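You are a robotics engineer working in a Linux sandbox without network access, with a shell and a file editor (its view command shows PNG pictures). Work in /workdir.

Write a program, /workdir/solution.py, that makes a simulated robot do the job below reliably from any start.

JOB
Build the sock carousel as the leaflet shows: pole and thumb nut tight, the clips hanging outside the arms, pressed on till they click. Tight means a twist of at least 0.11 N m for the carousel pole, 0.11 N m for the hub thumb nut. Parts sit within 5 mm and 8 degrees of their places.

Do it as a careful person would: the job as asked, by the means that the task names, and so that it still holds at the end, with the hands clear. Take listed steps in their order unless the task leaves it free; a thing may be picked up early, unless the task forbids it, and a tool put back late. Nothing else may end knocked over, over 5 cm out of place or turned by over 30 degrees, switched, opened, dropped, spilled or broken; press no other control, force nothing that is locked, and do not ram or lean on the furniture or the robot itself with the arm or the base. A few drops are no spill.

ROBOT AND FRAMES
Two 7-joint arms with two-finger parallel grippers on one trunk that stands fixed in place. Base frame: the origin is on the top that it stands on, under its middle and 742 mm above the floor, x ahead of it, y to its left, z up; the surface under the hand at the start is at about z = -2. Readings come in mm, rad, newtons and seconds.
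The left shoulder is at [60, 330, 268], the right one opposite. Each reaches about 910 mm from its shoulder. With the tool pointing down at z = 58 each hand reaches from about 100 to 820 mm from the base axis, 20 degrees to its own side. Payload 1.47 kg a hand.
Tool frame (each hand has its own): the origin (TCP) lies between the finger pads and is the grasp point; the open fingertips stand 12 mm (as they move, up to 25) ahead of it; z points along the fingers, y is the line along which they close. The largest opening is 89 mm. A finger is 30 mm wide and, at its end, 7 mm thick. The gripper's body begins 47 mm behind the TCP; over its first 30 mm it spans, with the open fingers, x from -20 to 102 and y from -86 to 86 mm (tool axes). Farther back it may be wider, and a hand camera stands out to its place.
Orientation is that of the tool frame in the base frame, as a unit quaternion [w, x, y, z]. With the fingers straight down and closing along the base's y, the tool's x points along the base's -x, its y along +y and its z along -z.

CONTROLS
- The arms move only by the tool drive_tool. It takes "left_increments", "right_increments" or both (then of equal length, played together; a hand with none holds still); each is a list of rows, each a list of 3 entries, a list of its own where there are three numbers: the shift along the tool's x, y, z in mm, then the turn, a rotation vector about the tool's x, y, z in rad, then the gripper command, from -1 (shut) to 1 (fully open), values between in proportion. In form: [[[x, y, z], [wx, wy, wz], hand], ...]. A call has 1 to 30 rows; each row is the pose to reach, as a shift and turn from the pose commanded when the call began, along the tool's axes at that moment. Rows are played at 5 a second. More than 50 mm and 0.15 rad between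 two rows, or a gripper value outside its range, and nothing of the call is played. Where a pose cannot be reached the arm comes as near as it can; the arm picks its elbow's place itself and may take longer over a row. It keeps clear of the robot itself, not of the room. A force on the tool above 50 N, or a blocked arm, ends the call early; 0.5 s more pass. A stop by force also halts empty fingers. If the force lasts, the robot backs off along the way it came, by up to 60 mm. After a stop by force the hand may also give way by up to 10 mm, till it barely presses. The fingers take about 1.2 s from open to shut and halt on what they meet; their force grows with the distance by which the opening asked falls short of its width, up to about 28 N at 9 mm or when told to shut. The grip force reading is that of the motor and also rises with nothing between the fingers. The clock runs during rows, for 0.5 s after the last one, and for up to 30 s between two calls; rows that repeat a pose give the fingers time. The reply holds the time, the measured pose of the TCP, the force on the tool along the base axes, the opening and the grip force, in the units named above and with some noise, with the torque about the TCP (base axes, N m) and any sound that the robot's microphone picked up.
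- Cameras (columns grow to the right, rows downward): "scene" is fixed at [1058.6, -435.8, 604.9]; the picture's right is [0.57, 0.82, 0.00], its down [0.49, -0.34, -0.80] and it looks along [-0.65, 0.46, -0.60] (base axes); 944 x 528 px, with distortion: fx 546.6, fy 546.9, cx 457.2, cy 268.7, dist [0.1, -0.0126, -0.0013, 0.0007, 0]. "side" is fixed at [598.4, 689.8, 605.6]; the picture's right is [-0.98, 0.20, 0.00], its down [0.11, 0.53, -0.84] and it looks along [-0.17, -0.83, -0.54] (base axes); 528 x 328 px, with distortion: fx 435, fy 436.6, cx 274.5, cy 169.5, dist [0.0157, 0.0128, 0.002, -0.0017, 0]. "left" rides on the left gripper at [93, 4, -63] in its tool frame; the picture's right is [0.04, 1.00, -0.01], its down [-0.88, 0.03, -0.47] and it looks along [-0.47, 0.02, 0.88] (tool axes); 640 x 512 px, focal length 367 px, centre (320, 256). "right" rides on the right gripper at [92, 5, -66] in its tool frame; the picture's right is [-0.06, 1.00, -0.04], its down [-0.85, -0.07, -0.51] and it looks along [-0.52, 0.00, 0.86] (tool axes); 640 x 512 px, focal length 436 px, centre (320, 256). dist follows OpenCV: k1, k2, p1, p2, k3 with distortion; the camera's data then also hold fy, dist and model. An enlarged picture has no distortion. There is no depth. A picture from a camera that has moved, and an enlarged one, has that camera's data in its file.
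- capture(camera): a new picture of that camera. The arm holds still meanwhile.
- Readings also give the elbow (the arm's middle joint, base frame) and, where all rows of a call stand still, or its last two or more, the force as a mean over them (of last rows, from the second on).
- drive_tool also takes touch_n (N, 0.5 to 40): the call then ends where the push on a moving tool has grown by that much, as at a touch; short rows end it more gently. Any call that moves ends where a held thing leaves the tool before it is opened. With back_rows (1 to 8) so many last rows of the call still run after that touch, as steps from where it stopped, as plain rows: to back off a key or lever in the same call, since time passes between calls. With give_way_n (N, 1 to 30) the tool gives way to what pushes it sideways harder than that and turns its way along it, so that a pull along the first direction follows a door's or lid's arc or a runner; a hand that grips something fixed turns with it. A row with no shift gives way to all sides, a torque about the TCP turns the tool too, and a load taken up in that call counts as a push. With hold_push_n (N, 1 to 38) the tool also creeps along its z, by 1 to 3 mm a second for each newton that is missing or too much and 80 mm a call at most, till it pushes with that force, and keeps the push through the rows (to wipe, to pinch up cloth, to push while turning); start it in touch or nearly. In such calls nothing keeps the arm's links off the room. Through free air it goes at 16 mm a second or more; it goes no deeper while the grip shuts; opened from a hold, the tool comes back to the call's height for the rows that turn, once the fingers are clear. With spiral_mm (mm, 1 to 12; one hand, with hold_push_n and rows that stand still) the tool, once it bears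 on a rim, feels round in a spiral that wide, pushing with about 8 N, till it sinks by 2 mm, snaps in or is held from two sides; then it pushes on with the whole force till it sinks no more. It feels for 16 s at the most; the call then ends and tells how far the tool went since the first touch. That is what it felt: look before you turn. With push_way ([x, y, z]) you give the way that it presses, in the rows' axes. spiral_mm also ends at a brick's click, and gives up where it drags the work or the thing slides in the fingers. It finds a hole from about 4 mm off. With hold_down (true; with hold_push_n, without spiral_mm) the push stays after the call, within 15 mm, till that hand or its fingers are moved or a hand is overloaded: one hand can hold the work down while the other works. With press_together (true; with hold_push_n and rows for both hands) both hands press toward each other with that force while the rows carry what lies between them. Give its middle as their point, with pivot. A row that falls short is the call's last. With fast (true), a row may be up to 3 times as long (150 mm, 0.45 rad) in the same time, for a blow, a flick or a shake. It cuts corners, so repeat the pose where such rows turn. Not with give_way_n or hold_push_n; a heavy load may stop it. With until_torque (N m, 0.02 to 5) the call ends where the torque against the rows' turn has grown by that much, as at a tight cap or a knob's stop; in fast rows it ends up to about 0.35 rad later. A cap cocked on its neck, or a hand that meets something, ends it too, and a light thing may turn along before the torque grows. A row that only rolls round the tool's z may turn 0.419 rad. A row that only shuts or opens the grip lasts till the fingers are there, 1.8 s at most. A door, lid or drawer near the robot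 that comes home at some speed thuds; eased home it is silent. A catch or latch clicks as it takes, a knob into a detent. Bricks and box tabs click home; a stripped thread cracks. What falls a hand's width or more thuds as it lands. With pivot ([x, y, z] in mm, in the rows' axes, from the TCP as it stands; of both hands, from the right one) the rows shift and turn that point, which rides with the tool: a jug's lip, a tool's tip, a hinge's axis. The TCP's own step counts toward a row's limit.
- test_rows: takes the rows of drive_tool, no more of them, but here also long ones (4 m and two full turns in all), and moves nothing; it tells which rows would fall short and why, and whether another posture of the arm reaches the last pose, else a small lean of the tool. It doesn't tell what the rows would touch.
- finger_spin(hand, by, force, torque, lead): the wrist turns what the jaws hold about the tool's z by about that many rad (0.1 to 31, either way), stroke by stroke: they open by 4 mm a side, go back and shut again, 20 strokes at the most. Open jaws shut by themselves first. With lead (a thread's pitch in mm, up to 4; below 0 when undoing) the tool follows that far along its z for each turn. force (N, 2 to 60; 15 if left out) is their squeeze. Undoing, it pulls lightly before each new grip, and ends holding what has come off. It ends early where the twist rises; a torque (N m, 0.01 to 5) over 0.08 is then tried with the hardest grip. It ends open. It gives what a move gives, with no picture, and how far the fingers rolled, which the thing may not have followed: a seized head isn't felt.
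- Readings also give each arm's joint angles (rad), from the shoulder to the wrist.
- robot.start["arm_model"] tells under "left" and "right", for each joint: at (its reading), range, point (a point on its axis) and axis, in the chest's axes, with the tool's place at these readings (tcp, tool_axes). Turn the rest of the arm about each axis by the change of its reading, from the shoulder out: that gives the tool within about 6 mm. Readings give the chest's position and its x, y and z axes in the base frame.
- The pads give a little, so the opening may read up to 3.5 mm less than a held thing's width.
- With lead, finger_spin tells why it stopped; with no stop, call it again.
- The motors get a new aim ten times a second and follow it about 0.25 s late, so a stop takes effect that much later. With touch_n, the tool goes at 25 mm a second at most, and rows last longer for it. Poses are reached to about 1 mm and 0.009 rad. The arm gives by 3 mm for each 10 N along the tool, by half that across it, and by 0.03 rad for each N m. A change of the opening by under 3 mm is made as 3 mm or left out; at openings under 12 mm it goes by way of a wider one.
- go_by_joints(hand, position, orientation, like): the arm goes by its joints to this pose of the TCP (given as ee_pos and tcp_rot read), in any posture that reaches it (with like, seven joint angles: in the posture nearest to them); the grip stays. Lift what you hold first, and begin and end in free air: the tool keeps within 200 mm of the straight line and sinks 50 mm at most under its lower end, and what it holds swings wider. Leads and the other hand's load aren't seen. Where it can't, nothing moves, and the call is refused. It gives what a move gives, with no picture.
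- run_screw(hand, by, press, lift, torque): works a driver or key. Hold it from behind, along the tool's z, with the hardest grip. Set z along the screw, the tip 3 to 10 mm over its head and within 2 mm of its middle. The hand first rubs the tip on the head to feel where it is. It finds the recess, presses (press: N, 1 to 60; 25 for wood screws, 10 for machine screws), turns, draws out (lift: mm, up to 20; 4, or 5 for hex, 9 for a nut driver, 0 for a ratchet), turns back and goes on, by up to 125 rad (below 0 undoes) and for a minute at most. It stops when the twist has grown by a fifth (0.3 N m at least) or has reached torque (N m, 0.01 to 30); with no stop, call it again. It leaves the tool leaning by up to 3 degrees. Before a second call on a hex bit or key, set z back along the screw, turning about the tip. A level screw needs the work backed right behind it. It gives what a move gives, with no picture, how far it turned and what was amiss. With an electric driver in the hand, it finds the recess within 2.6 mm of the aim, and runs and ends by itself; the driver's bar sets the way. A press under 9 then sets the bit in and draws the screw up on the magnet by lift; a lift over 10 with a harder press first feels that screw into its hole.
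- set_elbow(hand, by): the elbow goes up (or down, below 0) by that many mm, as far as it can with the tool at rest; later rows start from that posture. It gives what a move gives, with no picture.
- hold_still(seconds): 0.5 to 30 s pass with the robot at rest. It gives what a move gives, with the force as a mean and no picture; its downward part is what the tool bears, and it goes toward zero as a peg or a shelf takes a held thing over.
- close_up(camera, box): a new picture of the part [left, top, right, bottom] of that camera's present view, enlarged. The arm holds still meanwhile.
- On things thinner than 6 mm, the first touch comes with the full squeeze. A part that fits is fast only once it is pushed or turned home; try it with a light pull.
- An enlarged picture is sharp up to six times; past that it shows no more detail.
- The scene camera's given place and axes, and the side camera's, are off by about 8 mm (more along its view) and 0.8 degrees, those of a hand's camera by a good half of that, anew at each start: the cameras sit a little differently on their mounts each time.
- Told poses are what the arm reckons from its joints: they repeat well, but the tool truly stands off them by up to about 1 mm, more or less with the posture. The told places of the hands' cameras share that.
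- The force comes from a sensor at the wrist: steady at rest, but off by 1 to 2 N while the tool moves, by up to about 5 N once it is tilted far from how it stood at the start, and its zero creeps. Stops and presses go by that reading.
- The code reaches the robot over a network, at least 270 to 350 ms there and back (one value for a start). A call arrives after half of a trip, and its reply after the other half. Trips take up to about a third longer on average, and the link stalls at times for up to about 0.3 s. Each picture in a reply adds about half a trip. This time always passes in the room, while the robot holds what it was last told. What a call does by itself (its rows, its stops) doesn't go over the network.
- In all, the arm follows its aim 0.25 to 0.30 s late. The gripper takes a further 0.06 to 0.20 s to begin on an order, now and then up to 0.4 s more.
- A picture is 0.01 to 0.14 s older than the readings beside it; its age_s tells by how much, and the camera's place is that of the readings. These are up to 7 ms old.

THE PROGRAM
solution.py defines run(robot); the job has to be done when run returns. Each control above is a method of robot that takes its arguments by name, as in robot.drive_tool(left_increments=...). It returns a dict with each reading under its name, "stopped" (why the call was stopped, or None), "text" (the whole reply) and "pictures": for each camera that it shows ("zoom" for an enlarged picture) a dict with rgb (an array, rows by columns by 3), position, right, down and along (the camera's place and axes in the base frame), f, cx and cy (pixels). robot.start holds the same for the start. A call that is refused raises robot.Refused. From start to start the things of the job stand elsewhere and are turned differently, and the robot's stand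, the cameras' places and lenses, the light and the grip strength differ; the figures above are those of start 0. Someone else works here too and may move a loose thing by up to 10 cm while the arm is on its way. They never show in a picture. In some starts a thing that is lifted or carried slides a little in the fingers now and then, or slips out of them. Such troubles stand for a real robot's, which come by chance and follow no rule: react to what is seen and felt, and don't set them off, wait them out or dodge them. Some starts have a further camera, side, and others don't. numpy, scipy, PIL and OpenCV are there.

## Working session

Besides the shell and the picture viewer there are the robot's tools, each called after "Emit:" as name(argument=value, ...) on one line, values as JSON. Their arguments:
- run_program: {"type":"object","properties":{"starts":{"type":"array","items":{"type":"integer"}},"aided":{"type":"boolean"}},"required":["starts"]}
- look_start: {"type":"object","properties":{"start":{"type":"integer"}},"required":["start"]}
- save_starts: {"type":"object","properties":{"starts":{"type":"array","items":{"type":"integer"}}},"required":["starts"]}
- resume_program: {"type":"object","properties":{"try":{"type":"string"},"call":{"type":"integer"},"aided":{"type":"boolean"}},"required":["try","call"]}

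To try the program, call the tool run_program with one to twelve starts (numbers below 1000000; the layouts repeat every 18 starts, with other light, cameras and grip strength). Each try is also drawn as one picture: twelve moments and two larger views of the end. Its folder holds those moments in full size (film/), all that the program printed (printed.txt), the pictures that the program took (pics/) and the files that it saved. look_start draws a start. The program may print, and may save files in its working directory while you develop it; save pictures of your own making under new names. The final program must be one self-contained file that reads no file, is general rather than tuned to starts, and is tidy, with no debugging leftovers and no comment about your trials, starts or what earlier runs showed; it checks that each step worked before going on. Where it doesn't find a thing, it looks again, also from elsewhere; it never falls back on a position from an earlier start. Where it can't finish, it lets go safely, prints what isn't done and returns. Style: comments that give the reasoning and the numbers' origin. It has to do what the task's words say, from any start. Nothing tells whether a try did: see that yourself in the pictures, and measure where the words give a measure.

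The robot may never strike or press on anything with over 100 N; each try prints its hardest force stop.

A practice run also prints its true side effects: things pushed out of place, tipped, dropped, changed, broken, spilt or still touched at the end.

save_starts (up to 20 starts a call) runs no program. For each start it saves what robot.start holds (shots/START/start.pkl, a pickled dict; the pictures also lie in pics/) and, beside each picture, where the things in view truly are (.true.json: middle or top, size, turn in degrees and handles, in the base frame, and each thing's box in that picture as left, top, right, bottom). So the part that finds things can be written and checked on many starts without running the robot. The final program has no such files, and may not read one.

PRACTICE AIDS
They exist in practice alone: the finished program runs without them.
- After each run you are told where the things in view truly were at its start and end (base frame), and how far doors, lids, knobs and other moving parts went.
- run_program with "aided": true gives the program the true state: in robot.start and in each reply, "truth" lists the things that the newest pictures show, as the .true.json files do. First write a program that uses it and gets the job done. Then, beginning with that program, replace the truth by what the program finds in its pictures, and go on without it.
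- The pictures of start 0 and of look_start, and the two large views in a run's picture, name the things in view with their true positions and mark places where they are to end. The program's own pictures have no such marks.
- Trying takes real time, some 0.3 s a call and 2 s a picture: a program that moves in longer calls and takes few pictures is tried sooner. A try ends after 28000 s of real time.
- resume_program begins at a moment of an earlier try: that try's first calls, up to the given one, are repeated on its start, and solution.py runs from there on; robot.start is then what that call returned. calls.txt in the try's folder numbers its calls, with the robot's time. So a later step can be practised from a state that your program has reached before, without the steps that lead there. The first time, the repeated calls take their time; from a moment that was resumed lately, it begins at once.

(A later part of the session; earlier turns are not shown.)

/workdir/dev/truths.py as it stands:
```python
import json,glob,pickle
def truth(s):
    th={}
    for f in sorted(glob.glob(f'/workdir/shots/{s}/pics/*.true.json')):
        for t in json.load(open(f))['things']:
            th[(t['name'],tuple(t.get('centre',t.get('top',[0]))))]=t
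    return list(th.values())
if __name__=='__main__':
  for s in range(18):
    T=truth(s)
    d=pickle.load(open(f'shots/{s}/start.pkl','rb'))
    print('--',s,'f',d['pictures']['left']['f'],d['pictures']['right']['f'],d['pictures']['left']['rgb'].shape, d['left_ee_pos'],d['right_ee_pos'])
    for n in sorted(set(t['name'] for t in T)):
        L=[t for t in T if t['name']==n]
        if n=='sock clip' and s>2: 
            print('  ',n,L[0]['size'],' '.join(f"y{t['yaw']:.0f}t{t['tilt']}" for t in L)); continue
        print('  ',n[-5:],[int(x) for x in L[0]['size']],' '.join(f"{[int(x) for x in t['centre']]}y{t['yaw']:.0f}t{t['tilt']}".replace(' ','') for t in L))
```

```bash
cd /workdir && cat src/f_parts.py src/g_scene.py
```

```text
# --------------------------------------------------------------------------
# The parts. Sizes are measured from close pictures of a full-size kit; each
# kit has one scale for all of them, which is measured anew at the start.
# --------------------------------------------------------------------------

def ramp(x, low, high):
    return np.clip((x - low) / (high - low), 0, 1)


# How well colours suit a material, from 0 to 1. Red over blue is about 1.4 for the
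# board and 2.7 or more for the orange plastic; the added counts damp the grain.

def wooden(rgb):
    warmth = (rgb[..., 0] + 6) / (rgb[..., 2] + 6)
    return ramp(warmth, 1.18, 1.32) * ramp(warmth, 3.0, 2.4)


def orange(rgb):
    return ramp((rgb[..., 0] + 6) / (rgb[..., 2] + 6), 1.9, 2.6)


def teal(rgb):
    return ramp((rgb[..., 1] + 6) / (rgb[..., 0] + 6), 1.15, 1.4)


def grey(rgb):
    r, g, b = np.moveaxis(rgb + 12, -1, 0)
    return ramp(np.minimum(np.minimum(r, g), b) / np.maximum(np.maximum(r, g), b), 0.68, 0.84)


def pale(rgb):
    return grey(rgb) * ramp(rgb[..., 2], 20, 220)


def dark(rgb):
    return grey(rgb) * ramp(rgb[..., 1], 160, 60)


Grasp = namedtuple("Grasp", "T width cost")

# A way to lie: the size of the face that shows from above, how high over the
# table that face may be, and the poses that the part may have, seen from it.
Lie = namedtuple("Lie", "size heights poses")


def lie(size, heights, middle, depth, ups, along=EX, turns=(0, 180), slopes=(0,)):
    """The part's point middle is depth under the face, one of its axes ups is up, and along is the face's length."""
    return Lie(size, heights, [shift(z=-depth) @ turn(EZ, angle * DEG) @ turn(EY, slope * DEG) @ inv(frame(middle, up, along))
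                               for up in ups for angle in turns for slope in slopes])


class Kind:
    """A kind of part, in its own frame: z is up when it is fitted, and the origin is where it seats.
    round_ says that its turn about z does not matter. Each of the pinches is a box between two
    faces that the pads may close on, along the box's y. proof is the least share of its edges
    that pictures must bear out."""

    def __init__(self, name, count, scale, solids, colour, pinches, lies, round_=False, pitch=2.0, proof=0.5):
        self.name, self.count, self.round, self.proof = name, count, round_, proof
        self.shape = Shape([s.scaled(scale) for s in solids], pitch, colour)
        self.solids = self.shape.bulk
        self.balls = np.vstack([Solid(s.T, np.maximum(s.half, 4), s.round).balls(10) for s in self.solids])
        self.lies = [Lie(np.multiply(size, scale), np.multiply(heights, scale),
                         [pose(T[:3, :3], T[:3, 3] * scale) for T in poses]) for size, heights, poses in lies]
        rows = sorted((row for pinch, cost in pinches for row in self.grasps_on(pinch.scaled(scale), cost)),
                      key=lambda row: row[2])
        self.grasps = [Grasp(*row) for row in rows]

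    def twins(self, T):
        """The poses that are as good as T."""
        return [T @ turn(EZ, angle) for angle in np.arange(0, 360 if self.round else 1, 22.5) * DEG]

    def grasps_on(self, pinch, cost):
        """Rows of (tool pose, width, cost). Good grasps have much of the pads on the part,
        come from above, and lie near the line along which the part is pushed home."""
        width, half = 2 * pinch.half[1], pinch.half
        tip = tip_reach(width)
        face = np.array(list(itertools.product(np.linspace(-1, 1, 21), [0], np.linspace(-1, 1, 21)))) * half
        gripper = np.vstack([s.balls(12) for s in finger_solids(width + 2) + palm_solids(shift(z=-500))])
        sites = [np.linspace(-1, 1, int(h / 9) + 1) * (h - 12) if h > 20 else [0] for h in half[::2]]
        rows = []
        for x, z, angle, depth, aside, flip in itertools.product(
                *sites, np.arange(0, 181 if self.round else 360, 15) * DEG, (2, 3.5, 6, 10, 16), (0, -9, 9), (0, np.pi)):
            tool = shift(x, 0, z) @ turn(EY, angle + np.pi) @ shift(aside, 0, depth - tip) @ turn(EZ, flip)
            p = apply(inv(tool), face)
            touching = face[(np.abs(p[:, 0]) < 14) & (p[:, 2] < tip - 1) & (p[:, 2] > tip - 34)]
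            if len(touching) and min(np.ptp(touching[:, ::2], axis=0) / np.minimum(2 * half[::2], 12)) > 0.55:
                tool, touching = pinch.T @ tool, apply(pinch.T, touching)
                lever, spread = norm(touching.mean(0)[:2]), norm(touching - touching.mean(0)).mean()
                area = len(touching) / len(face) * 4 * half[0] * half[2]
                slant = np.arccos(np.clip(-tool[2, 2], -1, 1))
                rows.append((tool, width, cost + lever / 60 + 1.5 / spread + 3 / np.sqrt(area) + 0.4 * slant
                             + 0.01 * abs(aside) + 0.005 * depth))
        free = room(carried(gripper, [row[0] for row in rows]), self.solids, 2) > 0
        return [row for row, ok in zip(rows, free) if ok]


def hub_solids():
    sockets = [box((13.85, 22.15), 8.3, (5, 20), hole=True).placed(turn(EZ, k * np.pi / 3)) for k in range(6)]
    return [rod(56, (0, 20)), rod(8.4, (0, 20), hole=True), *sockets]


def base_solids():
    return [rod(136, (0, 10.75), 2.3), rod(28, (15.7, 15.8)), rod(24, (24.8, 25.8)), rod(8, (25, 38.9)),
            rod(6, (39.4, 39.9))]


def make_kinds(scale):
    return {kind.name: kind for kind in (
        Kind("hub", 1, scale, hub_solids(), orange, [(box(4, 56, (0, 20)), 0)],
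             [lie([56], [20, 30], 10 * EZ, 10, [EZ, -EZ], turns=(0, 20, 40)),
              lie([56, 20], [33, 43], 10 * EZ, 5, [EY])], round_=True),
        Kind("cover", 1, scale, [rod(56, (0, 3.45), 0.8), rod(22, (2.5, 11.2), 0.5), rod(8.4, (0, 11.2), hole=True)],
             orange, [(box(4, 22, (3.5, 11.2)), 0), (box(4, 56, (0, 3.45)), 0)],
             [lie([56], [4, 13, 21], 2 * EZ, 1, [EZ, -EZ], turns=[0])], round_=True),
        Kind("nut", 1, scale, [rod(30, (4.3, 15), 0.8), rod(20, (0, 5.3), 0.3), rod(9, (0, 15), hole=True)],
             dark, [(box(4, 30, (4.3, 15)), 0)],
             [lie([30], [11, 17, 23], 10 * EZ, 3, [EZ, -EZ], turns=[0]),
              lie([30, 12], [20, 30], 9 * EZ, 5, [EY])], round_=True),
        Kind("pole", 1, scale, [rod(18, (0, 168), 0.5), rod(7.8, (167, 223), 0.7)], grey, [(box(4, 18, (30, 167)), 0)],
             [lie([168, 18], [9, 19, 28], 84 * EZ, 0, [EX], EZ, slopes=(-5, 0, 5))], round_=True, pitch=3.0, proof=0.4),
        Kind("arm", 6, scale, [box((-4, 95), 12, (0, 10), 1.1), box(8, 8, (-15, 1), 0.3),
                               box((85.5, 90.5), 5, (9, 17), 0.3)], pale,
             [(box((4, 94), 12, (0, 10)), 0), (box((10, 82), 10, 12).placed(shift(z=5) @ turn(EX, np.pi / 2)), 0)],
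             [lie([99, 12], [11, 20, 29, 38, 47], (45.5, 0, 5), 4, [EZ, EY, -EY, -EZ], slopes=(-12, 0, 12))]),
        Kind("clip", 6, scale, [box((-7, 23), 14, (8.3, 13), 0.8), box(14, 14, (0, 9.3), 0.5),
                                box((9.4, 13.1), 12.2, (-15, 9.3), 0.4), box((18.4, 22.2), 12.2, (-15, 9.3), 0.4),
                                box((9.4, 22.2), 12.2, (-32, -14), 0.4), box((11, 21), 11, (-44, -31), 1.5)], teal,
             [(box(14, 30, (0, 13)).placed(shift(8) @ turn(EZ, np.pi / 2)), 0), (box((-7, 15), 14, (0, 13)), 0.2)],
             [lie([30, 14], [57, 65, 73], (8, 0, 13), 0, [EZ]),
              lie([55, 14], [12, 22], (15.8, 0, -15), 6, [EY, -EY, -EX], EZ)], proof=0.4))}


class Part:
    """One part: loose, in a hand, or fitted to the carousel."""

    def __init__(self, kind, T):
        self.kind, self.T, self.state = kind, T, "loose"

    @property
    def middle(self):
        return apply(self.T, self.kind.shape.middle)

    def solids(self):
        return placed(self.kind.solids, self.T)


# --------------------------------------------------------------------------
# What stands where.
# --------------------------------------------------------------------------

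def board_solids():
    """The work board and what is built on it, with x toward the clips and z = 0 on its top:
    the board, the arms' two rails (one with room for pegs), the clips' rail, and the pole's two rests."""
    rest = [box(8, 40, (0, 8)), box(8, (9.5, 15.5), (0, 18.5)), box(8, (-15.5, -9.5), (0, 18.5))]
    rails = [box(x, (-95, 135), (0, 18)) for x in ((-312, -305), (-297, -290), (-223.5, -213.5))]
    return [box(720, (-110, 150), (-10, 0)), *rails, box((107, 344), (-49, -33), (0, 46)),
            *placed(rest, shift(149, 110)), *placed(rest, shift(257, 110))]


def leaflet_solid():
    """The leaflet's plate, from the middle of its lower edge, leaning toward +y."""
    return box(423, (0, 303), (-1.5, 0)).placed(turn(EX, 60 * DEG))


class Scene:
    """All that is known of the table. Until it has been seen, all under the leaflet's height is shunned."""

    def __init__(self):
        self.scale, self.kinds, self.parts = 0.97, None, []
        self.table, self.board, self.base, self.leaflet = 10.0, None, None, None
        self.furniture = [box((170, 2000), 4000, (0, 280))]

    def fixtures(self):
        """The table, the robot's post, and all else that is no part."""
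        solids = [box(4000, 4000, (self.table - 200, self.table)), rod(120, (-50, 1200)), *self.furniture]
        if self.base is not None:
            base = [rod(136, (0, 12)), rod(70, (0, 15)), rod(27, (0, 26)), rod(8, (0, 40))]
            solids += placed([s.scaled(self.scale) for s in base], self.base)
            solids += placed([leaflet_solid(), box(423, (0, 150), (0, 3))], self.leaflet)
        return solids

    def solids(self, without=()):
        return self.fixtures() + [s for part in self.parts if part.state != "held" and part not in without
                                  for s in part.solids()]

    def having(self, name, *states):
        return [part for part in self.parts if part.kind.name == name and (not states or part.state in states)]

    def lacks(self, name):
        return self.kinds[name].count - len(self.having(name))
```

```bash
cd /workdir && cat src/h_hand.py src/i_grasp.py
```

```text
# --------------------------------------------------------------------------
# Moving a hand.
# --------------------------------------------------------------------------

class Trouble(Exception):
    """A step did not work out; the caller may look again and retry."""


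class Hand:
    """One arm with its gripper and camera. load is the part that it holds, at hold in the tool frame."""

    def __init__(self, robot, name, scene):
        self.robot, self.name, self.scene, self.other = robot, name, scene, None
        start = robot.start
        self.chain = Chain(start["arm_model"][name], pose(np.array(start["chest axes"]).T, start["chest position"]))
        self.read(start)
        self.take_aim()
        first = View(start["pictures"][name])
        self.mount, self.fix, self.white = inv(self.T) @ first.told, np.eye(4), 1.0
        self.f, self.centre, self.size = first.f, first.centre, first.size
        self.grip, self.load, self.hold, self.held_gap = 1.0, None, None, 0.0
        self.random, self.known_balls = np.random.default_rng(0), {}

    # ---- readings

    def read(self, reply):
        if self.name + "_ee_pos" in reply:
            w, x, y, z = reply[self.name + "_tcp_rot"]
            self.T = pose(Rotation.from_quat([x, y, z, w]).as_matrix(), reply[self.name + "_ee_pos"])
            self.q, self.gap = np.array(reply[self.name + "_joint angles"]), reply[self.name + "_finger_gap"]
            self.force = np.array(reply[self.name + "_contact_force"])
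            self.torque = np.array(reply[self.name + "_torque"])

    def call(self, control, **arguments):
        reply = getattr(self.robot, control)(**arguments)
        self.read(reply)
        self.other.read(reply)
        return reply

    # ---- shape

    def solids(self, T=None, gap=None):
        gripper = finger_solids(self.gap if gap is None else gap) + palm_solids(self.mount @ self.fix)
        return placed(gripper, self.T if T is None else T)

    def balls(self, gap, fine=False):
        """The gripper as balls in the tool frame: few and large for travelling, or fine for grasping."""
        key = round(gap), fine
        if key not in self.known_balls:
            solids = self.solids(np.eye(4), key[0])
            if fine:
                tips = [box(31, (s * key[0] / 2, s * (key[0] / 2 + 7)), tip_reach(key[0]) - np.array([2, 0]))
                        for s in (-1, 1)]
                balls = [s.balls(12) for s in solids] + [s.balls(1, 5) for s in tips]
            else:
                balls = [Solid(s.T, np.maximum(s.half, 8) + 1).balls(22, 1.7) for s in solids]
            self.known_balls[key] = np.vstack(balls)
        return self.known_balls[key]

    def travel_balls(self):
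        balls = self.balls(self.gap)
        return balls if self.load is None else np.vstack([balls, carried(self.load.kind.balls, [self.hold])[0]])

    def whole_body(self, q=None, tool=None):
        q = self.q if q is None else q
        return np.concatenate([self.chain.balls(q), carried(self.travel_balls() if tool is None else tool,
                                                            self.chain.tcp(q))], 1)

    def clearance(self, Q, solids, tool=None, other=None, arm_only=False):
        """The least room that each posture leaves to the solids, to the other arm and to the arm itself."""
        Q = np.atleast_2d(Q)
        arm = self.chain.balls(Q)
        tool = carried(self.travel_balls() if tool is None else tool, self.chain.tcp(Q))
        joints = LINK_BALLS[:, 0]
        moving, outer = arm[:, joints >= 2], np.concatenate([arm[:, joints >= 6], tool], 1)
        other = self.other.whole_body() if other is None else other
        least = [room(moving, solids, 40), room_between(outer, arm[:, joints <= 3]),
                 room_between(tool, arm[:, (joints == 4) | (joints == 5)]) + 10, room_between(moving, other)]
        if not arm_only:
            least += [room(tool, solids, 40), room_between(tool, other)]
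        return np.min(least, 0)

    # ---- travelling by the joints

    def plan(self, goal, margin=18.0):
        """Postures that lead to the goal in straight joint moves, clear of everything; or None."""
        solids, tool, other = self.scene.solids(), self.travel_balls(), self.other.whole_body()
        ends = np.array([self.q, goal])
        at_ends, end_places = self.clearance(ends, solids, tool, other), self.chain.tcp(ends)[:, :3, 3]

        def headway(a, b):
            """The share of the move from a to b that is free."""
            # The weights are about how far (mm) a radian of each joint moves the hand.
            count = int(np.abs(b - a) @ (650, 650, 450, 500, 280, 280, 110) / 30) + 3
            Q = np.linspace(a, b, count)
            for first in range(0, count, 12):
                some = Q[first:first + 12]
                # Near a cramped start or goal the room may be as small as it is there.
                away = norm(self.chain.tcp(some)[:, None, :3, 3] - end_places)
                short = self.clearance(some, solids, tool, other) < np.minimum(margin, (at_ends - 2 + 0.06 * away).min(1))
                if short.any():
                    return (first + short.argmax() - 1) / count
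            return 1.0

        def straightened(path):
            kept = [0]
            while kept[-1] < len(path) - 1:
                later = range(len(path) - 1, kept[-1] + 1, -1)
                kept.append(next((k for k in later if headway(path[kept[-1]], path[k]) == 1), kept[-1] + 1))
            return [path[k] for k in kept[1:]]

        if headway(*ends) == 1:
            return [goal]
        # Grow a tree from each end until they see each other: first by backing out and rising, then at random.
        trees = [[[q]] for q in ends]
        for attempt in range(400):
            side = attempt % 2
            branch = trees[side][-1 if attempt < 8 else -self.random.integers(min(len(trees[side]), 6) + 1)]
            q, good = branch[-1], True
            if attempt < 8 or attempt % 6 < 4:
                scatter = self.random.normal(0, attempt >= 8, 6)
                T = shift(*50 * scatter[:3] + 70 * EZ) @ self.chain.tcp(q)[0] @ pose(rot(0.15 * scatter[3:]), -30 * EZ)
                (q,), (good,) = self.chain.solve(T, [q])
            else:
                towards = self.rest_posture() if attempt % 4 < 2 else trees[1 - side][-1][-1]
                q = q + (towards - q) * self.random.uniform(0, 1, 7) + self.random.normal(0, 0.2, 7)
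                q = np.clip(q, self.chain.lo + 0.15, self.chain.hi - 0.15)
            share = headway(branch[-1], q) if good and q[3] > 0.62 else 0
            if share < 0.3:
                continue
            q = q if share == 1 else branch[-1] + 0.8 * share * (q - branch[-1])
            trees[side].append(branch + [q])
            for opposite in trees[1 - side][-1:] + sorted(trees[1 - side][:-1], key=lambda b: norm(b[-1] - q))[:1]:
                if headway(q, opposite[-1]) == 1:
                    path = branch + [q] + opposite[::-1]
                    return straightened(path[::-1] if side else path)
        return None

    def joint_move(self, q, splits=3):
        """One straight joint move; in halves where the robot would refuse it whole."""
        way = self.chain.tcp(np.linspace(self.q, q, 9))
        places = way[:, :3, 3]
        # The robot allows 200 mm off the straight line and 50 mm under the lower end.
        wide = norm(places - np.linspace(places[0], places[-1], 9)).max() > 160
        if not splits or not (wide or places[[0, -1], 2].min() - places[:, 2].min() > 35):
            x, y, z, w = Rotation.from_matrix(way[-1, :3, :3]).as_quat().tolist()
            try:
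                reply = self.call("go_by_joints", hand=self.name, position=places[-1].tolist(),
                                  orientation=[w, x, y, z], like=q.tolist())
                self.take_aim()
                return not reply["stopped"] and np.abs(self.q - q).max() < 0.8
            except self.robot.Refused:
                if not splits:
                    return False
        return self.joint_move((self.q + q) / 2, splits - 1) and self.joint_move(q, splits - 1)

    def go(self, q):
        """Travels to the posture; tells whether it got there."""
        for margin in (18.0, 32.0):
            path = self.plan(q, margin)
            if path is None:
                return False
            if all(self.joint_move(step) for step in path):
                return True
        return False

    def effort(self, q):
        return self.chain.strain(q) + np.abs(q - self.q) @ (0.15, 0.15, 0.15, 0.15, 0.15, 0.15, 0.06)

    def reachable(self, poses, margin=20.0, other=None):
        """(index, posture) for each way to stand freely at one of the tool poses, least effort first."""
        ways = [(k, q) for k, some in enumerate(self.chain.postures(poses)) for q in some]
        if ways:
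            free = self.clearance([q for _, q in ways], self.scene.solids(), other=other) > margin
            ways = [way for way, ok in zip(ways, free) if ok]
        return sorted(ways, key=lambda way: self.effort(way[1]))

    def rest_posture(self):
        """Folded up high and swung to its own side, out of the other arm's way and of the cameras'."""
        return np.array([-0.45, -0.45, 0.0, 1.85, 0.0, 1.7, np.clip(self.q[6], -2.6, 2.6)])

    def rest(self):
        return np.abs(self.q - self.rest_posture())[:6].max() < 0.3 or self.go(self.rest_posture())

    # ---- straight moves and the grip

    def drive(self, rows, **options):
        return self.call("drive_tool", **{self.name + "_increments": rows}, **options)

    def still(self, count=1):
        return self.drive([[[0, 0, 0], [0, 0, 0], self.grip]] * count)

    def take_aim(self):
        self.aim, self.aims_seen = self.T, 1

    def slide(self, T, step=30.0, bearing=False, **options):
        """Commands the tool straight to T, step mm a row. With bearing it presses on something,
        so that it is bound to stand off the commanded pose."""
        distance, angle = apart(self.aim, T)
        count = int(np.clip(np.ceil(max(distance / step, angle / 0.13)), 1, 30))
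        D = inv(self.aim) @ T
        reply = self.drive([[(D[:3, 3] * k / count).tolist(), (rotvec(D[:3, :3]) * k / count).tolist(), self.grip]
                            for k in range(1, count + 1)], **options)
        if reply["stopped"] or (not bearing and apart(T, self.T)[0] > 2.5):
            self.take_aim()
        elif bearing:
            self.aim = T
        else:
            # Each move ends a few tenths off at random, so the commanded pose is averaged and not chased.
            self.aims_seen = min(self.aims_seen + 1, 5)
            self.aim = between(T, self.T, 1 / self.aims_seen)
        return reply

    def jaws(self, gap):
        self.grip = float(np.clip(2 * gap / FULL_GAP - 1, -1, 1))
        return self.still()

    # ---- the camera

    def view(self, picture):
        # The last two solids are the camera itself.
        return View(picture, self.fix, self.white, self.solids()[:-2] + self.other.solids())

    def snap(self, point=None, radius=None):
        """A picture; with a point and a radius, enlarged to show just that ball."""
        if point is not None:
            p = apply(inv(self.T @ self.mount @ self.fix), point)
            scale = self.f / max(p[2], 30.0)
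            area = zoom_box(p[:2] * scale + self.centre, radius * scale * norm(p) / max(p[2], 30.0), self.size)
            if area:
                return self.view(self.robot.close_up(camera=self.name, box=area)["pictures"]["zoom"])
        return self.view(self.robot.capture(camera=self.name)["pictures"][self.name])

    def viewing_poses(self, point, way, distance, rolls=8):
        """Tool poses that put the camera that far from the point along way. The point comes
        a little above the picture's middle, since the fingers fill its lower part."""
        camera = frame(point + way * distance, -way, EY)
        return [camera @ turn(EZ, roll) @ turn(EX, -0.1) @ inv(self.mount @ self.fix)
                for roll in np.arange(rolls) * 2 * np.pi / rolls]

    def look_round(self, point, distance, count, elevation=65, radius=None, without=(), roll=False):
        """Up to count pictures of the point from well spread directions; with roll, the camera
        is also held another way up for each. Nothing but the parts without may be in the way."""
        ways = [heading(a * DEG, e * DEG) for e in (elevation, elevation - 18) for a in range(0, 360, 30)] + [EZ]
        solids = [s for s in self.scene.solids(without) if s.distance(point) > 20]
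        ways = [way for way in ways if not hidden(point[None] + 40 * way, point + distance * way, solids, 5)[0]]
        poses = [T for way in ways for T in self.viewing_poses(point, way, distance)]
        options, views = self.reachable(poses) if poses else [], []

        def worth(option):
            camera = poses[option[0]] @ self.mount
            way = unit(camera[:3, 3] - point)
            spread = min([norm((way - unit(view.eye - point))[:2]) for view in views] + [0.65])
            rolled = min([norm(camera[:3, 0] - view.T[:3, 0]) for view in views] + [1.2])
            return 6 * spread + 3 * roll * rolled - 4 * abs(np.arcsin(way[2]) - elevation * DEG) - self.effort(option[1])

        for _ in range(count + 3):
            if options and len(views) < count:
                _, q = options.pop(int(np.argmax([worth(option) for option in options])))
                if self.go(q):
                    views.append(self.snap(None if radius is None else point, radius))
        return views


def zoom_box(pixel, radius, size):
    """The part of a picture round a pixel for close_up, or None where there is little to gain."""
    half = size / size.min() * max(radius, size.min() / 12)
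    if half[0] > 0.45 * size[0]:
        return None
    pixel = np.clip(pixel, half, size - half)
    return [int(round(v)) for v in (*(pixel - half), *(pixel + half))]


# --------------------------------------------------------------------------
# Choosing grasps.
# --------------------------------------------------------------------------

PLAY = 9.0      # the jaws stand this much wider than a part when they come and go
BACK = 40.0     # and they come and go straight along the fingers for this far

Station = namedtuple("Station", "cost hand grasp tool q target")


def stations(hand, grasps, poses, solids, lift, play=PLAY):
    """For each grasp: the best way for the hand to hold a part that is at one of the poses, or None.
    The open fingers must come and go freely, and the arm must be able to raise the part by lift."""
    best = [None] * len(grasps)
    if not grasps:
        return best
    tools = (np.array(poses)[None] @ np.array([g.T for g in grasps])[:, None]).reshape(-1, 4, 4)
    gaps = np.repeat([g.width + play for g in grasps], len(poses))
    # The wrist lies 247 mm behind the TCP and reaches 720 mm from the shoulder at the most.
    index = np.flatnonzero(norm(tools[:, :3, 3] - 247 * tools[:, :3, 2] - hand.chain.shoulder) < 720)
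    free = np.full(len(tools), 6.0)
    for back, fine in ((0, False), (0, True), (BACK / 3, True), (BACK, True)):
        for gap in np.unique(gaps[index]):
            some = index[gaps[index] == gap]
            balls = hand.balls(gap, True)[::1 if fine else 9]
            free[some] = np.minimum(free[some], room(carried(balls, tools[some] @ shift(z=-back)), solids, 6))
        index = index[free[index] > 1.0]
    ways = [(k, q) for k, some in zip(index, hand.chain.postures(tools[index]) if len(index) else ()) for q in some]
    if not ways:
        return best
    index, Q = (np.array(column) for column in zip(*ways))
    parked = hand.other.whole_body(hand.other.rest_posture())
    good = hand.clearance(Q, solids, hand.balls(40), parked, arm_only=True) > 12
    for away in (tools[index] @ shift(z=-BACK), shift(z=lift) @ tools[index]):
        beside, reached = hand.chain.solve(away, Q)
        good &= reached & (np.abs(beside - Q).max(1) < 0.7)
        good &= hand.clearance(beside, solids, hand.balls(40), parked, arm_only=True) > 12
    for k, q in zip(index[good], Q[good]):
        row, target = divmod(k, len(poses))
        cost = 0.6 / free[k] + hand.chain.strain(q)
        if best[row] is None or cost < best[row].cost:
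            best[row] = Station(cost, hand, grasps[row], tools[k], q, target)
    return best


def direct(hand, part, goals, solids, lift, play=PLAY):
    """The best grasp with which one hand can take the part and set it at one of the goals; or None."""
    kind, found = part.kind, []
    size = 12 if kind.round else 60
    for first in range(0, len(kind.grasps), size):
        batch = kind.grasps[first:first + size]
        # Even the easiest two stations add about 0.4 to a grasp's own cost.
        if found and (batch[0].cost + 0.4 > min(found)[0] or len(found) > 60):
            break
        picks = [s for s in stations(hand, batch, kind.twins(part.T), solids, 50, play) if s]
        for pick, put in zip(picks, stations(hand, [s.grasp for s in picks], goals, solids, lift)):
            if put:
                found.append((pick.grasp.cost + pick.cost + put.cost, len(found), pick))
    return min(found)[2] if found else None
```

```bash
cd /workdir && cat src/j_survey.py; cat exp/e15.py exp/base2.py dev/note.py
```

```text
# --------------------------------------------------------------------------
# The survey: the board, the camera's true place, and every part.
# --------------------------------------------------------------------------

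def nearest_views(views, point, count=4):
    """The views that show the point largest."""
    showing = [view for view in views if view.shows(point + 15 * np.array([EX, EY, -EX, -EY]), border=5).all()]
    return sorted(showing, key=lambda view: norm(view.eye - point) / view.f)[:count]


def grey_point(views):
    """Floor, table and leaflet are grey or white, so the middle tint of the dull pixels is the light's."""
    pixels = np.vstack([view.rgb[::4, ::4].reshape(-1, 3) for view in views]).astype(float)
    pixels = pixels[(pixels.min(1) > 50) & (pixels.max(1) < 245) & (pixels.max(1) < 1.4 * pixels.min(1))]
    return np.median(pixels / pixels.mean(1, keepdims=True), 0) if len(pixels) else 1.0


def mean_likeness(views, colour, points):
    values = [colour(view.sample(view.project(points)[None]))[0][view.shows(points)] for view in views]
    return np.concatenate(values + [[0]]).mean()


def overview(hand):
    """Looks over the whole table from high up, and finds the board, the base and the leaflet roughly."""
    scene, side, views = hand.scene, np.sign(hand.chain.shoulder[1]), []
    hand.other.rest()
    for x, y in ((450, 550), (700, 330), (480, 300), (280, 220), (280, -130), (480, 0), (700, 0)):
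        views += hand.look_round(np.array([x, side * y, 0.0]), 580, 1, 78)
    if not views:
        raise Trouble("the hand can't look over the table")
    hand.white = grey_point(views)
    for view in views:
        view.white = hand.white
    score, board = (spots(views, wooden, (690, 252), [8], (450, 0), (650, 800), 1, 8, 1) + [(0, None)])[0]
    if score < 0.4:
        raise Trouble("the board is not to be seen")
    score, base = (spots(views, grey, [131], [5, 15, 25], board[:3, 3], 150, 1, 4, 1) + [(0, None)])[0]
    if score < 0.45:
        raise Trouble("the base is not to be seen")
    # The clips' rail tells the board's ends apart.
    half = np.array(list(itertools.product(range(80, 350, 6), range(-130, 130, 6), [50])))
    board = max(board, board @ turn(EZ, np.pi), key=lambda T: mean_likeness(views, teal, apply(T, half)))
    scene.board, scene.base = board @ shift(-4, -19), base @ shift(z=-7)
    scene.leaflet = find_leaflet(views, scene.board @ shift(z=-10), 6)
    scene.furniture = [box((-430, 430), (-150, 220), (0, 75)).placed(scene.board)]
    return views


def find_leaflet(views, beside, within):
    """The leaflet stands somewhere behind the board and faces it."""
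    shape = Shape([leaflet_solid()], 10)
    guesses = [beside @ shift(x, y) @ turn(EZ, angle * DEG)
               for x in range(-120, 151, 45) for y in (190, 230, 270) for angle in range(-36, 25, 12)]
    return best_fit(views, shape, guesses, 30, within, sigma=(50, 50, 5, 1e-3, 1e-3, 0.2))[1]


def recognise(kind, views, table, around, radius, most, within, others=()):
    """What may be parts of this kind within the radius: (support, pose), the likeliest first."""
    found, colour = [], kind.shape.colour
    for size, heights, poses in kind.lies:
        levels = np.add.outer(table, heights).ravel()
        for score, spot in spots(views, colour, size, levels, around, radius, most, 2.0, min(len(views), 2)):
            near = nearest_views(views, spot[:3, 3], 6)
            face = apply(spot, np.outer(np.linspace(-0.4, 0.4, 9) * size[0], EX))
            if score > 0.3 and mean_likeness(near, colour, face) > 0.25:
                sure, T = best_fit(near, kind.shape, [spot @ T for T in poses], 3.5 + min(size) / 12, within, others)
                found.append((sure + 0.3 * score, len(found), sure, T))
    return [entry[2:] for entry in sorted(found, reverse=True)]


def seen_alone(kind, view, point):
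    """How sure one picture is of such a part near the point, and its pose there. Before
    the camera is calibrated the pictures disagree, and depths are off by centimetres."""
    return (recognise(kind, [view], (-40, -20, 0, 20), point, 55, 2, 0.6) + [(0, None)])[0]


def find_hub(scene, views):
    """The orange disc that is most like the hub and least like the cover."""
    def vote(point):
        return max([2 * seen_alone(scene.kinds["hub"], view, point)[0] - seen_alone(scene.kinds["cover"], view, point)[0]
                    for view in nearest_views(views, point)] + [0])

    discs = spots(views, orange, [54], [10, 20, 30], scene.base[:3, 3], 450, 3, 3)
    if not discs:
        raise Trouble("the hub is not to be seen")
    return max((T[:3, 3] for _, T in discs), key=vote)


def calibrate(hand, views):
    """Finds the camera's true place and the kit's scale from pictures of the hub, which has the
    crispest edges. Near and far pictures tell the scale from a shift along the camera's axis."""
    scene, kind = hand.scene, hand.scene.kinds["hub"]
    point, top = find_hub(scene, views), 2 * kind.shape.middle
    close = hand.look_round(point, 200, 4, 70, 55, roll=True) + hand.look_round(point, 300, 4, 50, 55, roll=True)
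    alone = [(sure, view, T) for view in close for sure, T in [seen_alone(kind, view, point)] if sure > 0.6]
    if len(alone) < 4:
        raise Trouble("the hub can't be seen from all round")
    # The camera is told to about 5 mm and half a degree.
    doubt = np.array([5, 5, 5, 0.01, 0.01, 0.01])

    def misses(x):
        """How far each picture's line of sight to the hub passes the point x[6:], with the camera moved by x[:6]."""
        return np.concatenate([0.3 * x[:6] / doubt] + [
            250 * (unit(apply(inv(view.T) @ T, top)) - unit(apply(inv(nudged(view.T, x[:6])), x[6:])))
            for _, view, T in alone])

    def moved(x):
        return nudged(T, x[6:12]) @ np.diag([1 + x[12]] * 3 + [1])

    def term(view):
        return view, kind.shape, lambda x: view.T @ inv(nudged(view.T, x[:6])) @ moved(x)

    def move_cameras(x):
        for view in views + close:
            view.T = nudged(view.T, x[:6])

    x = least_squares(misses, np.append(np.zeros(6), point), loss="soft_l1", x_scale=np.append(doubt, [5] * 3)).x
    T = pose(max(alone, key=lambda entry: entry[0])[2][:3, :3], x[6:]) @ shift(*-top)
    move_cameras(x)
    for some, first in ((close, 3), (close + nearest_views(views, point, 6), 0.8)):
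        x = align([term(view) for view in some], [*doubt, 5, 5, 5, 0.1, 0.1, 0.1, 0.04], narrowing(first, 0.25) + [0.25])
        T = moved(x)
        move_cameras(x)
    fix = inv(close[0].told) @ close[0].T
    note('cal', len(close), support(close, kind.shape, T, 0.3), fix[:3, 3], 'pole', 223 * scene.scale * norm(T[:3, 0]))
    if support(close, kind.shape, T, 0.3) < 0.55:
        raise Trouble("the pictures of the hub don't agree")
    hand.fix, scene.scale = fix, scene.scale * norm(T[:3, 0])
    scene.kinds = make_kinds(scene.scale)


def measure_fixtures(scene, views):
    """Fits the base, the board and the leaflet. The base gives the board's height best."""
    level = (1e-3, 1e-3)
    base, board = (Shape([s.scaled(scene.scale) for s in solids()], 4) for solids in (base_solids, board_solids))
    scene.base = fit(views, base, scene.base, 15, 0.5, (15, 15, 15, *level, 1e-3))
    guesses = [pose(scene.board[:3, :3], (*T[:2, 3], scene.base[2, 3])) @ turn(EZ, angle * DEG)
               for T in (scene.base, scene.board) for angle in range(-6, 7, 2)]
    sure, scene.board = best_fit(views, board, guesses, 12, 0.7, sigma=(20, 20, 1e-3, *level, 0.1))
    scene.leaflet = fit(views, Shape([leaflet_solid()], 10), scene.leaflet, 20, 1.5, (20, 20, 10, 0.03, 1e-3, 0.1))
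    note('board', sure, 'base', support(views, base, scene.base), (inv(scene.board) @ scene.base)[:3, 3], 'leaflet', support(views, Shape([leaflet_solid()], 10), scene.leaflet, 2), (inv(scene.board) @ scene.leaflet)[:3, 3], np.arcsin(scene.leaflet[2, 1]) / DEG)
    if min(sure, support(views, base, scene.base)) < 0.4:
        raise Trouble("the board or the base is not as it should be")
    scene.table, scene.furniture = scene.board[2, 3] - 10 * scene.scale, placed(board.solids, scene.board)


def find_parts(scene, views, around, radius):
    """Adds the missing parts that the views show within the radius. The kinds come
    in such an order that a place is taken before a likeness could claim it."""
    for kind in scene.kinds.values():
        if scene.lacks(kind.name):
            for sure, T in recognise(kind, views, scene.table, around, radius, 2 * kind.count + 3, 0.5, scene.solids()):
                if scene.lacks(kind.name) and sure > kind.proof and overlap(kind.shape, T, scene.solids()) < 3 and all(
                        norm(part.middle - apply(T, kind.shape.middle)) > 9 for part in scene.parts):
                    scene.parts.append(Part(kind, T))
                    note('found', kind.name, sure, scene.parts[-1].middle, T[2, 2])


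def run(robot):
    sc=Scene(); sc.kinds=make_kinds(sc.scale)
    R=Hand(robot,'right',sc); L=Hand(robot,'left',sc); R.other=L; L.other=R
    log=[]; tag=['over']; snap=R.snap
    def logged(*a):
        v=snap(*a); log.append((tag[0],R.T,R.q,v)); return v
    R.snap=logged; t0=time.time()
    try:
        V=overview(R); tag[0]='survey'
        for x,y in ((-300,-40),(-300,130),(330,30),(150,40),(-60,40)): V+=R.look_round(apply(sc.board,(x,y,10)),350,3,68)
        tag[0]='cal'
        try: calibrate(R,V)
        except Trouble as e: print(e)
    finally:
        R.rest(); tr={}
        for t in robot.capture(camera='scene')['truth']+robot.start['truth']: tr[t['name'],tuple(np.round(np.array(t['centre'])/6))]=t
        print(len(tr),len(log),'%.0f s'%(time.time()-t0))
        pickle.dump((list(tr.values()),dict(board=sc.board,base=sc.base,leaflet=sc.leaflet,scale=sc.scale,fix=R.fix,white=R.white),[(a,b,c,pack(v)) for a,b,c,v in log]),open('log.pkl','wb'))
import pickle,time
np.set_printoptions(precision=2,suppress=True,linewidth=160)
def truth(r,name): return [t for t in r['truth'] if t['name']==name]
def pack(v): return dict(rgb=v.rgb,position=v.told[:3,3],along=v.told[:3,2],right=v.told[:3,0],f=v.f,cx=v.centre[0],cy=v.centre[1],white=v.white,T=v.T,blockers=[(s.T,s.half,s.round) for s in v.blockers])
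def note(*a):
    def f(x):
        if isinstance(x,(float,np.floating)): return '%.2f'%x if abs(x)<10 else '%.1f'%x
        if isinstance(x,np.ndarray): return '['+' '.join('%.1f'%v for v in x.ravel())+']'
        if isinstance(x,(list,tuple)): return '('+' '.join(f(v) for v in x)+')'
        return str(x)
    NOTE(' '.join(f(x) for x in a))
NOTE=print
```

```bash
cd /workdir && ls dev exp runs | head -150; cat dev/sv.py dev/lib.py dev/t_parts.py
```

```text
dev:
base16.pkl
base3.pkl
cal16.pkl
cal3.pkl
cand36.pkl
cand37.pkl
cand40.pkl
cand41.pkl
cand46.pkl
cand51.pkl
clipside.png
col.py
dims.py
dims2.py
fix36.pkl
fix37.pkl
fix38.pkl
fix39.pkl
fix40.pkl
fix41.pkl
fix43.pkl
fix44.pkl
fix46.pkl
fix47.pkl
fix49.pkl
fix50.pkl
fix51.pkl
fx36.pkl
fx37.pkl
fx38.pkl
fx39.pkl
fx40.pkl
fx41.pkl
fx43.pkl
fx44.pkl
fx46.pkl
fx47.pkl
fx49.pkl
fx50.pkl
fx51.pkl
lib.py
m1.png
m2.png
montage.py
note.py
ov_arm.py
parts36.pkl
parts37.pkl
parts38.pkl
parts39.pkl
parts40.pkl
parts41.pkl
parts43.pkl
parts44.pkl
parts46.pkl
parts47.pkl
parts49.pkl
parts50.pkl
parts51.pkl
showlog.py
sv.py
t2.py
t3.py
t_board.py
t_cal.py
t_fx.py
t_parts.py
truths.py

exp:
base0.py
base1.py
base2.py
base3.py
e1.py
e10.py
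e11.py
e12.py
e13.py
e14.py
e15.py
e2.py
e3.py
e4.py
e5.py
e6.py
e7.py
e8.py
e9.py

runs:
002_start1
003_start15
004_start15
005_start15
006_start16
006_start4
007_start4
008_start4
009_start4
010_start4
011_start16
011_start3
012_start16
013_start16
014_start16
015_start16
016_start16
017_start16
018_start16
019_start16
020_start16
021_start16
022_start18
022_start22
022_start23
022_start25
022_start28
022_start31
023_start36
023_start37
023_start38
023_start39
023_start40
023_start41
023_start42
023_start43
023_start44
024_start36
025_start37
025_start38
025_start39
025_start40
025_start41
025_start43
025_start44
025_start46
025_start47
025_start49
025_start50
025_start51
from dims import *
ALL=[36,37,38,39,40,41,43,44,46,47,49,50,51]
NAMES={'arm hub':'hub','hub cover':'cover','carousel arm':'arm','carousel pole':'pole','hub thumb nut':'nut','sock clip':'clip'}
def data(s):
    tr,B,get=load(s,'024' if s==36 else '025'); fix,scale=pickle.load(open(f'dev/fix{s}.pkl','rb'))
    V=get('survey',fix)+get('over',fix)
    sc=Scene(); sc.scale=scale; sc.board,sc.base,sc.leaflet=B['board'],B['base'],B['leaflet']
    if os.path.exists(f'dev/fx{s}.pkl'):
        sc.board,sc.base,sc.leaflet,sc.table,f=pickle.load(open(f'dev/fx{s}.pkl','rb')); sc.furniture=[Solid(*x) for x in f]
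    return tr,sc,V
def ortho(V,T,x,y,z,step=1.):
    X,Y=np.meshgrid(np.arange(*x,step),np.arange(y[1],y[0],-step)); P=apply(T,np.dstack([X,Y,0*X+z])); acc=0;n=0
    for v in V:
        p=v.project(P); w=v.clear_at(p)/norm(P-v.eye)**6*1e15; acc=acc+v.sample(p)*w[...,None]; n=n+w
    return np.uint8(np.clip(acc/np.maximum(n,1e-9)[...,None],0,255))
def each(f,starts=None):
    import multiprocessing as mp
    starts=starts or [int(a) for a in sys.argv[1:] if a.isdigit()] or ALL
    global _f; _f=f; cv2.setNumThreads(1)
    with mp.get_context('fork').Pool(2) as p: res=p.map(_one,starts,1)
    for s,(o,r) in zip(starts,res): print(s,' | '.join(o))
    return [r for o,r in res]
def _one(s):
    import lib; o=[]; lib.NOTE=o.append
    try: return o,_f(s)
    except Exception:
        import traceback; return o+[traceback.format_exc()[-700:]],None
import glob,pickle,sys,os,json,time
os.chdir("/workdir"); sys.path.insert(0,"/workdir/dev")
for f in sorted(glob.glob('/workdir/src/*_*.py')): exec(compile(open(f).read(),f,'exec'))
from truths import truth as true_things
np.set_printoptions(precision=2,suppress=True,linewidth=180)
def start_of(s): return pickle.load(open(f'/workdir/shots/{s}/start.pkl','rb'))
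def tile(ims,cols,out='dev/m1.png',w=None):
    if w: ims=[cv2.resize(i,(w,int(i.shape[0]*w/i.shape[1])),interpolation=cv2.INTER_AREA if w<i.shape[1] else cv2.INTER_CUBIC) for i in ims]
    h=max(i.shape[0] for i in ims); w=max(i.shape[1] for i in ims)
    M=np.zeros((h*((len(ims)+cols-1)//cols),w*cols,3),np.uint8)
    for k,i in enumerate(ims):
        if i.ndim==2: i=np.dstack([i]*3)
        M[(k//cols)*h:(k//cols)*h+i.shape[0],(k%cols)*w:(k%cols)*w+i.shape[1]]=i
    cv2.imwrite(out,M[...,::-1])
def label(im,t,at=(4,16),col=(255,0,0),s=.5): cv2.putText(im,str(t),(int(at[0]),int(at[1])),cv2.FONT_HERSHEY_SIMPLEX,s,col,1,cv2.LINE_AA); return im
def unpack(p,fix=None):
    v=View(p,fix,p.get('white',1.0),[Solid(*b) for b in p['blockers']])
    if fix is None: v.T=p['T']
    return v
def draw(view,shape,T,im=None,S=1.0,others=(),col=None,within=0.4):
    if im is None: im=cv2.resize(view.rgb,None,fx=S,fy=S,interpolation=cv2.INTER_CUBIC)
    vis=shape.visible(view,T,others)
    if len(vis[0])<4: return im
    e=Edges(view,shape,T,within,vis)
    for p,ok in zip((e.pixels+.5)*S-.5,(e.strength>.3)&(np.abs(e.offset)<e.reach)):
        cv2.circle(im,(int(p[0]*16),int(p[1]*16)),18,col or ((0,255,0) if ok else (255,0,255)),-1,cv2.LINE_AA,4)
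    return im
exec(open("/workdir/dev/note.py").read())
from sv import *
import lib
def f(s):
    tr,sc,V=data(s); sc.kinds=make_kinds(sc.scale); out=lib.NOTE; L=[]; lib.NOTE=L.append
    sc.furniture=placed([x.scaled(sc.scale) for x in board_solids()],sc.board)
    t=time.time(); find_parts(sc,V,sc.board[:3,3],500); lib.NOTE=out
    note(len(sc.parts),'%ds'%(time.time()-t),[min([float(l.split()[2]) for l in L if n in l]+[1.]) for n in sc.kinds])
    for x in tr:
        P=sc.having(NAMES[x['name']])
        p=min(P,key=lambda p:norm(p.middle-x['centre'])) if P else None
        if p is None or norm(p.middle-x['centre'])>2.5: note('MISS',x['name'],x['centre'],p and p.middle); continue
        tilt=np.arccos(p.T[2,2])/DEG; dy=wrap(azimuth(p.T[:3,0])-x['yaw']*DEG)/DEG
        if p.kind.name=='pole': dy=wrap(azimuth(p.T[:3,2])+np.pi/2-x['yaw']*DEG)/DEG
        if abs(tilt-x['tilt'])>5 or (abs(dy)>4 and p.kind.name in('arm','clip','pole')): note('ROT',x['name'],x['centre'],x['tilt'],tilt,dy)
    pickle.dump([(p.kind.name,p.T) for p in sc.parts],open(f'dev/parts{s}.pkl','wb'))
each(f)
```

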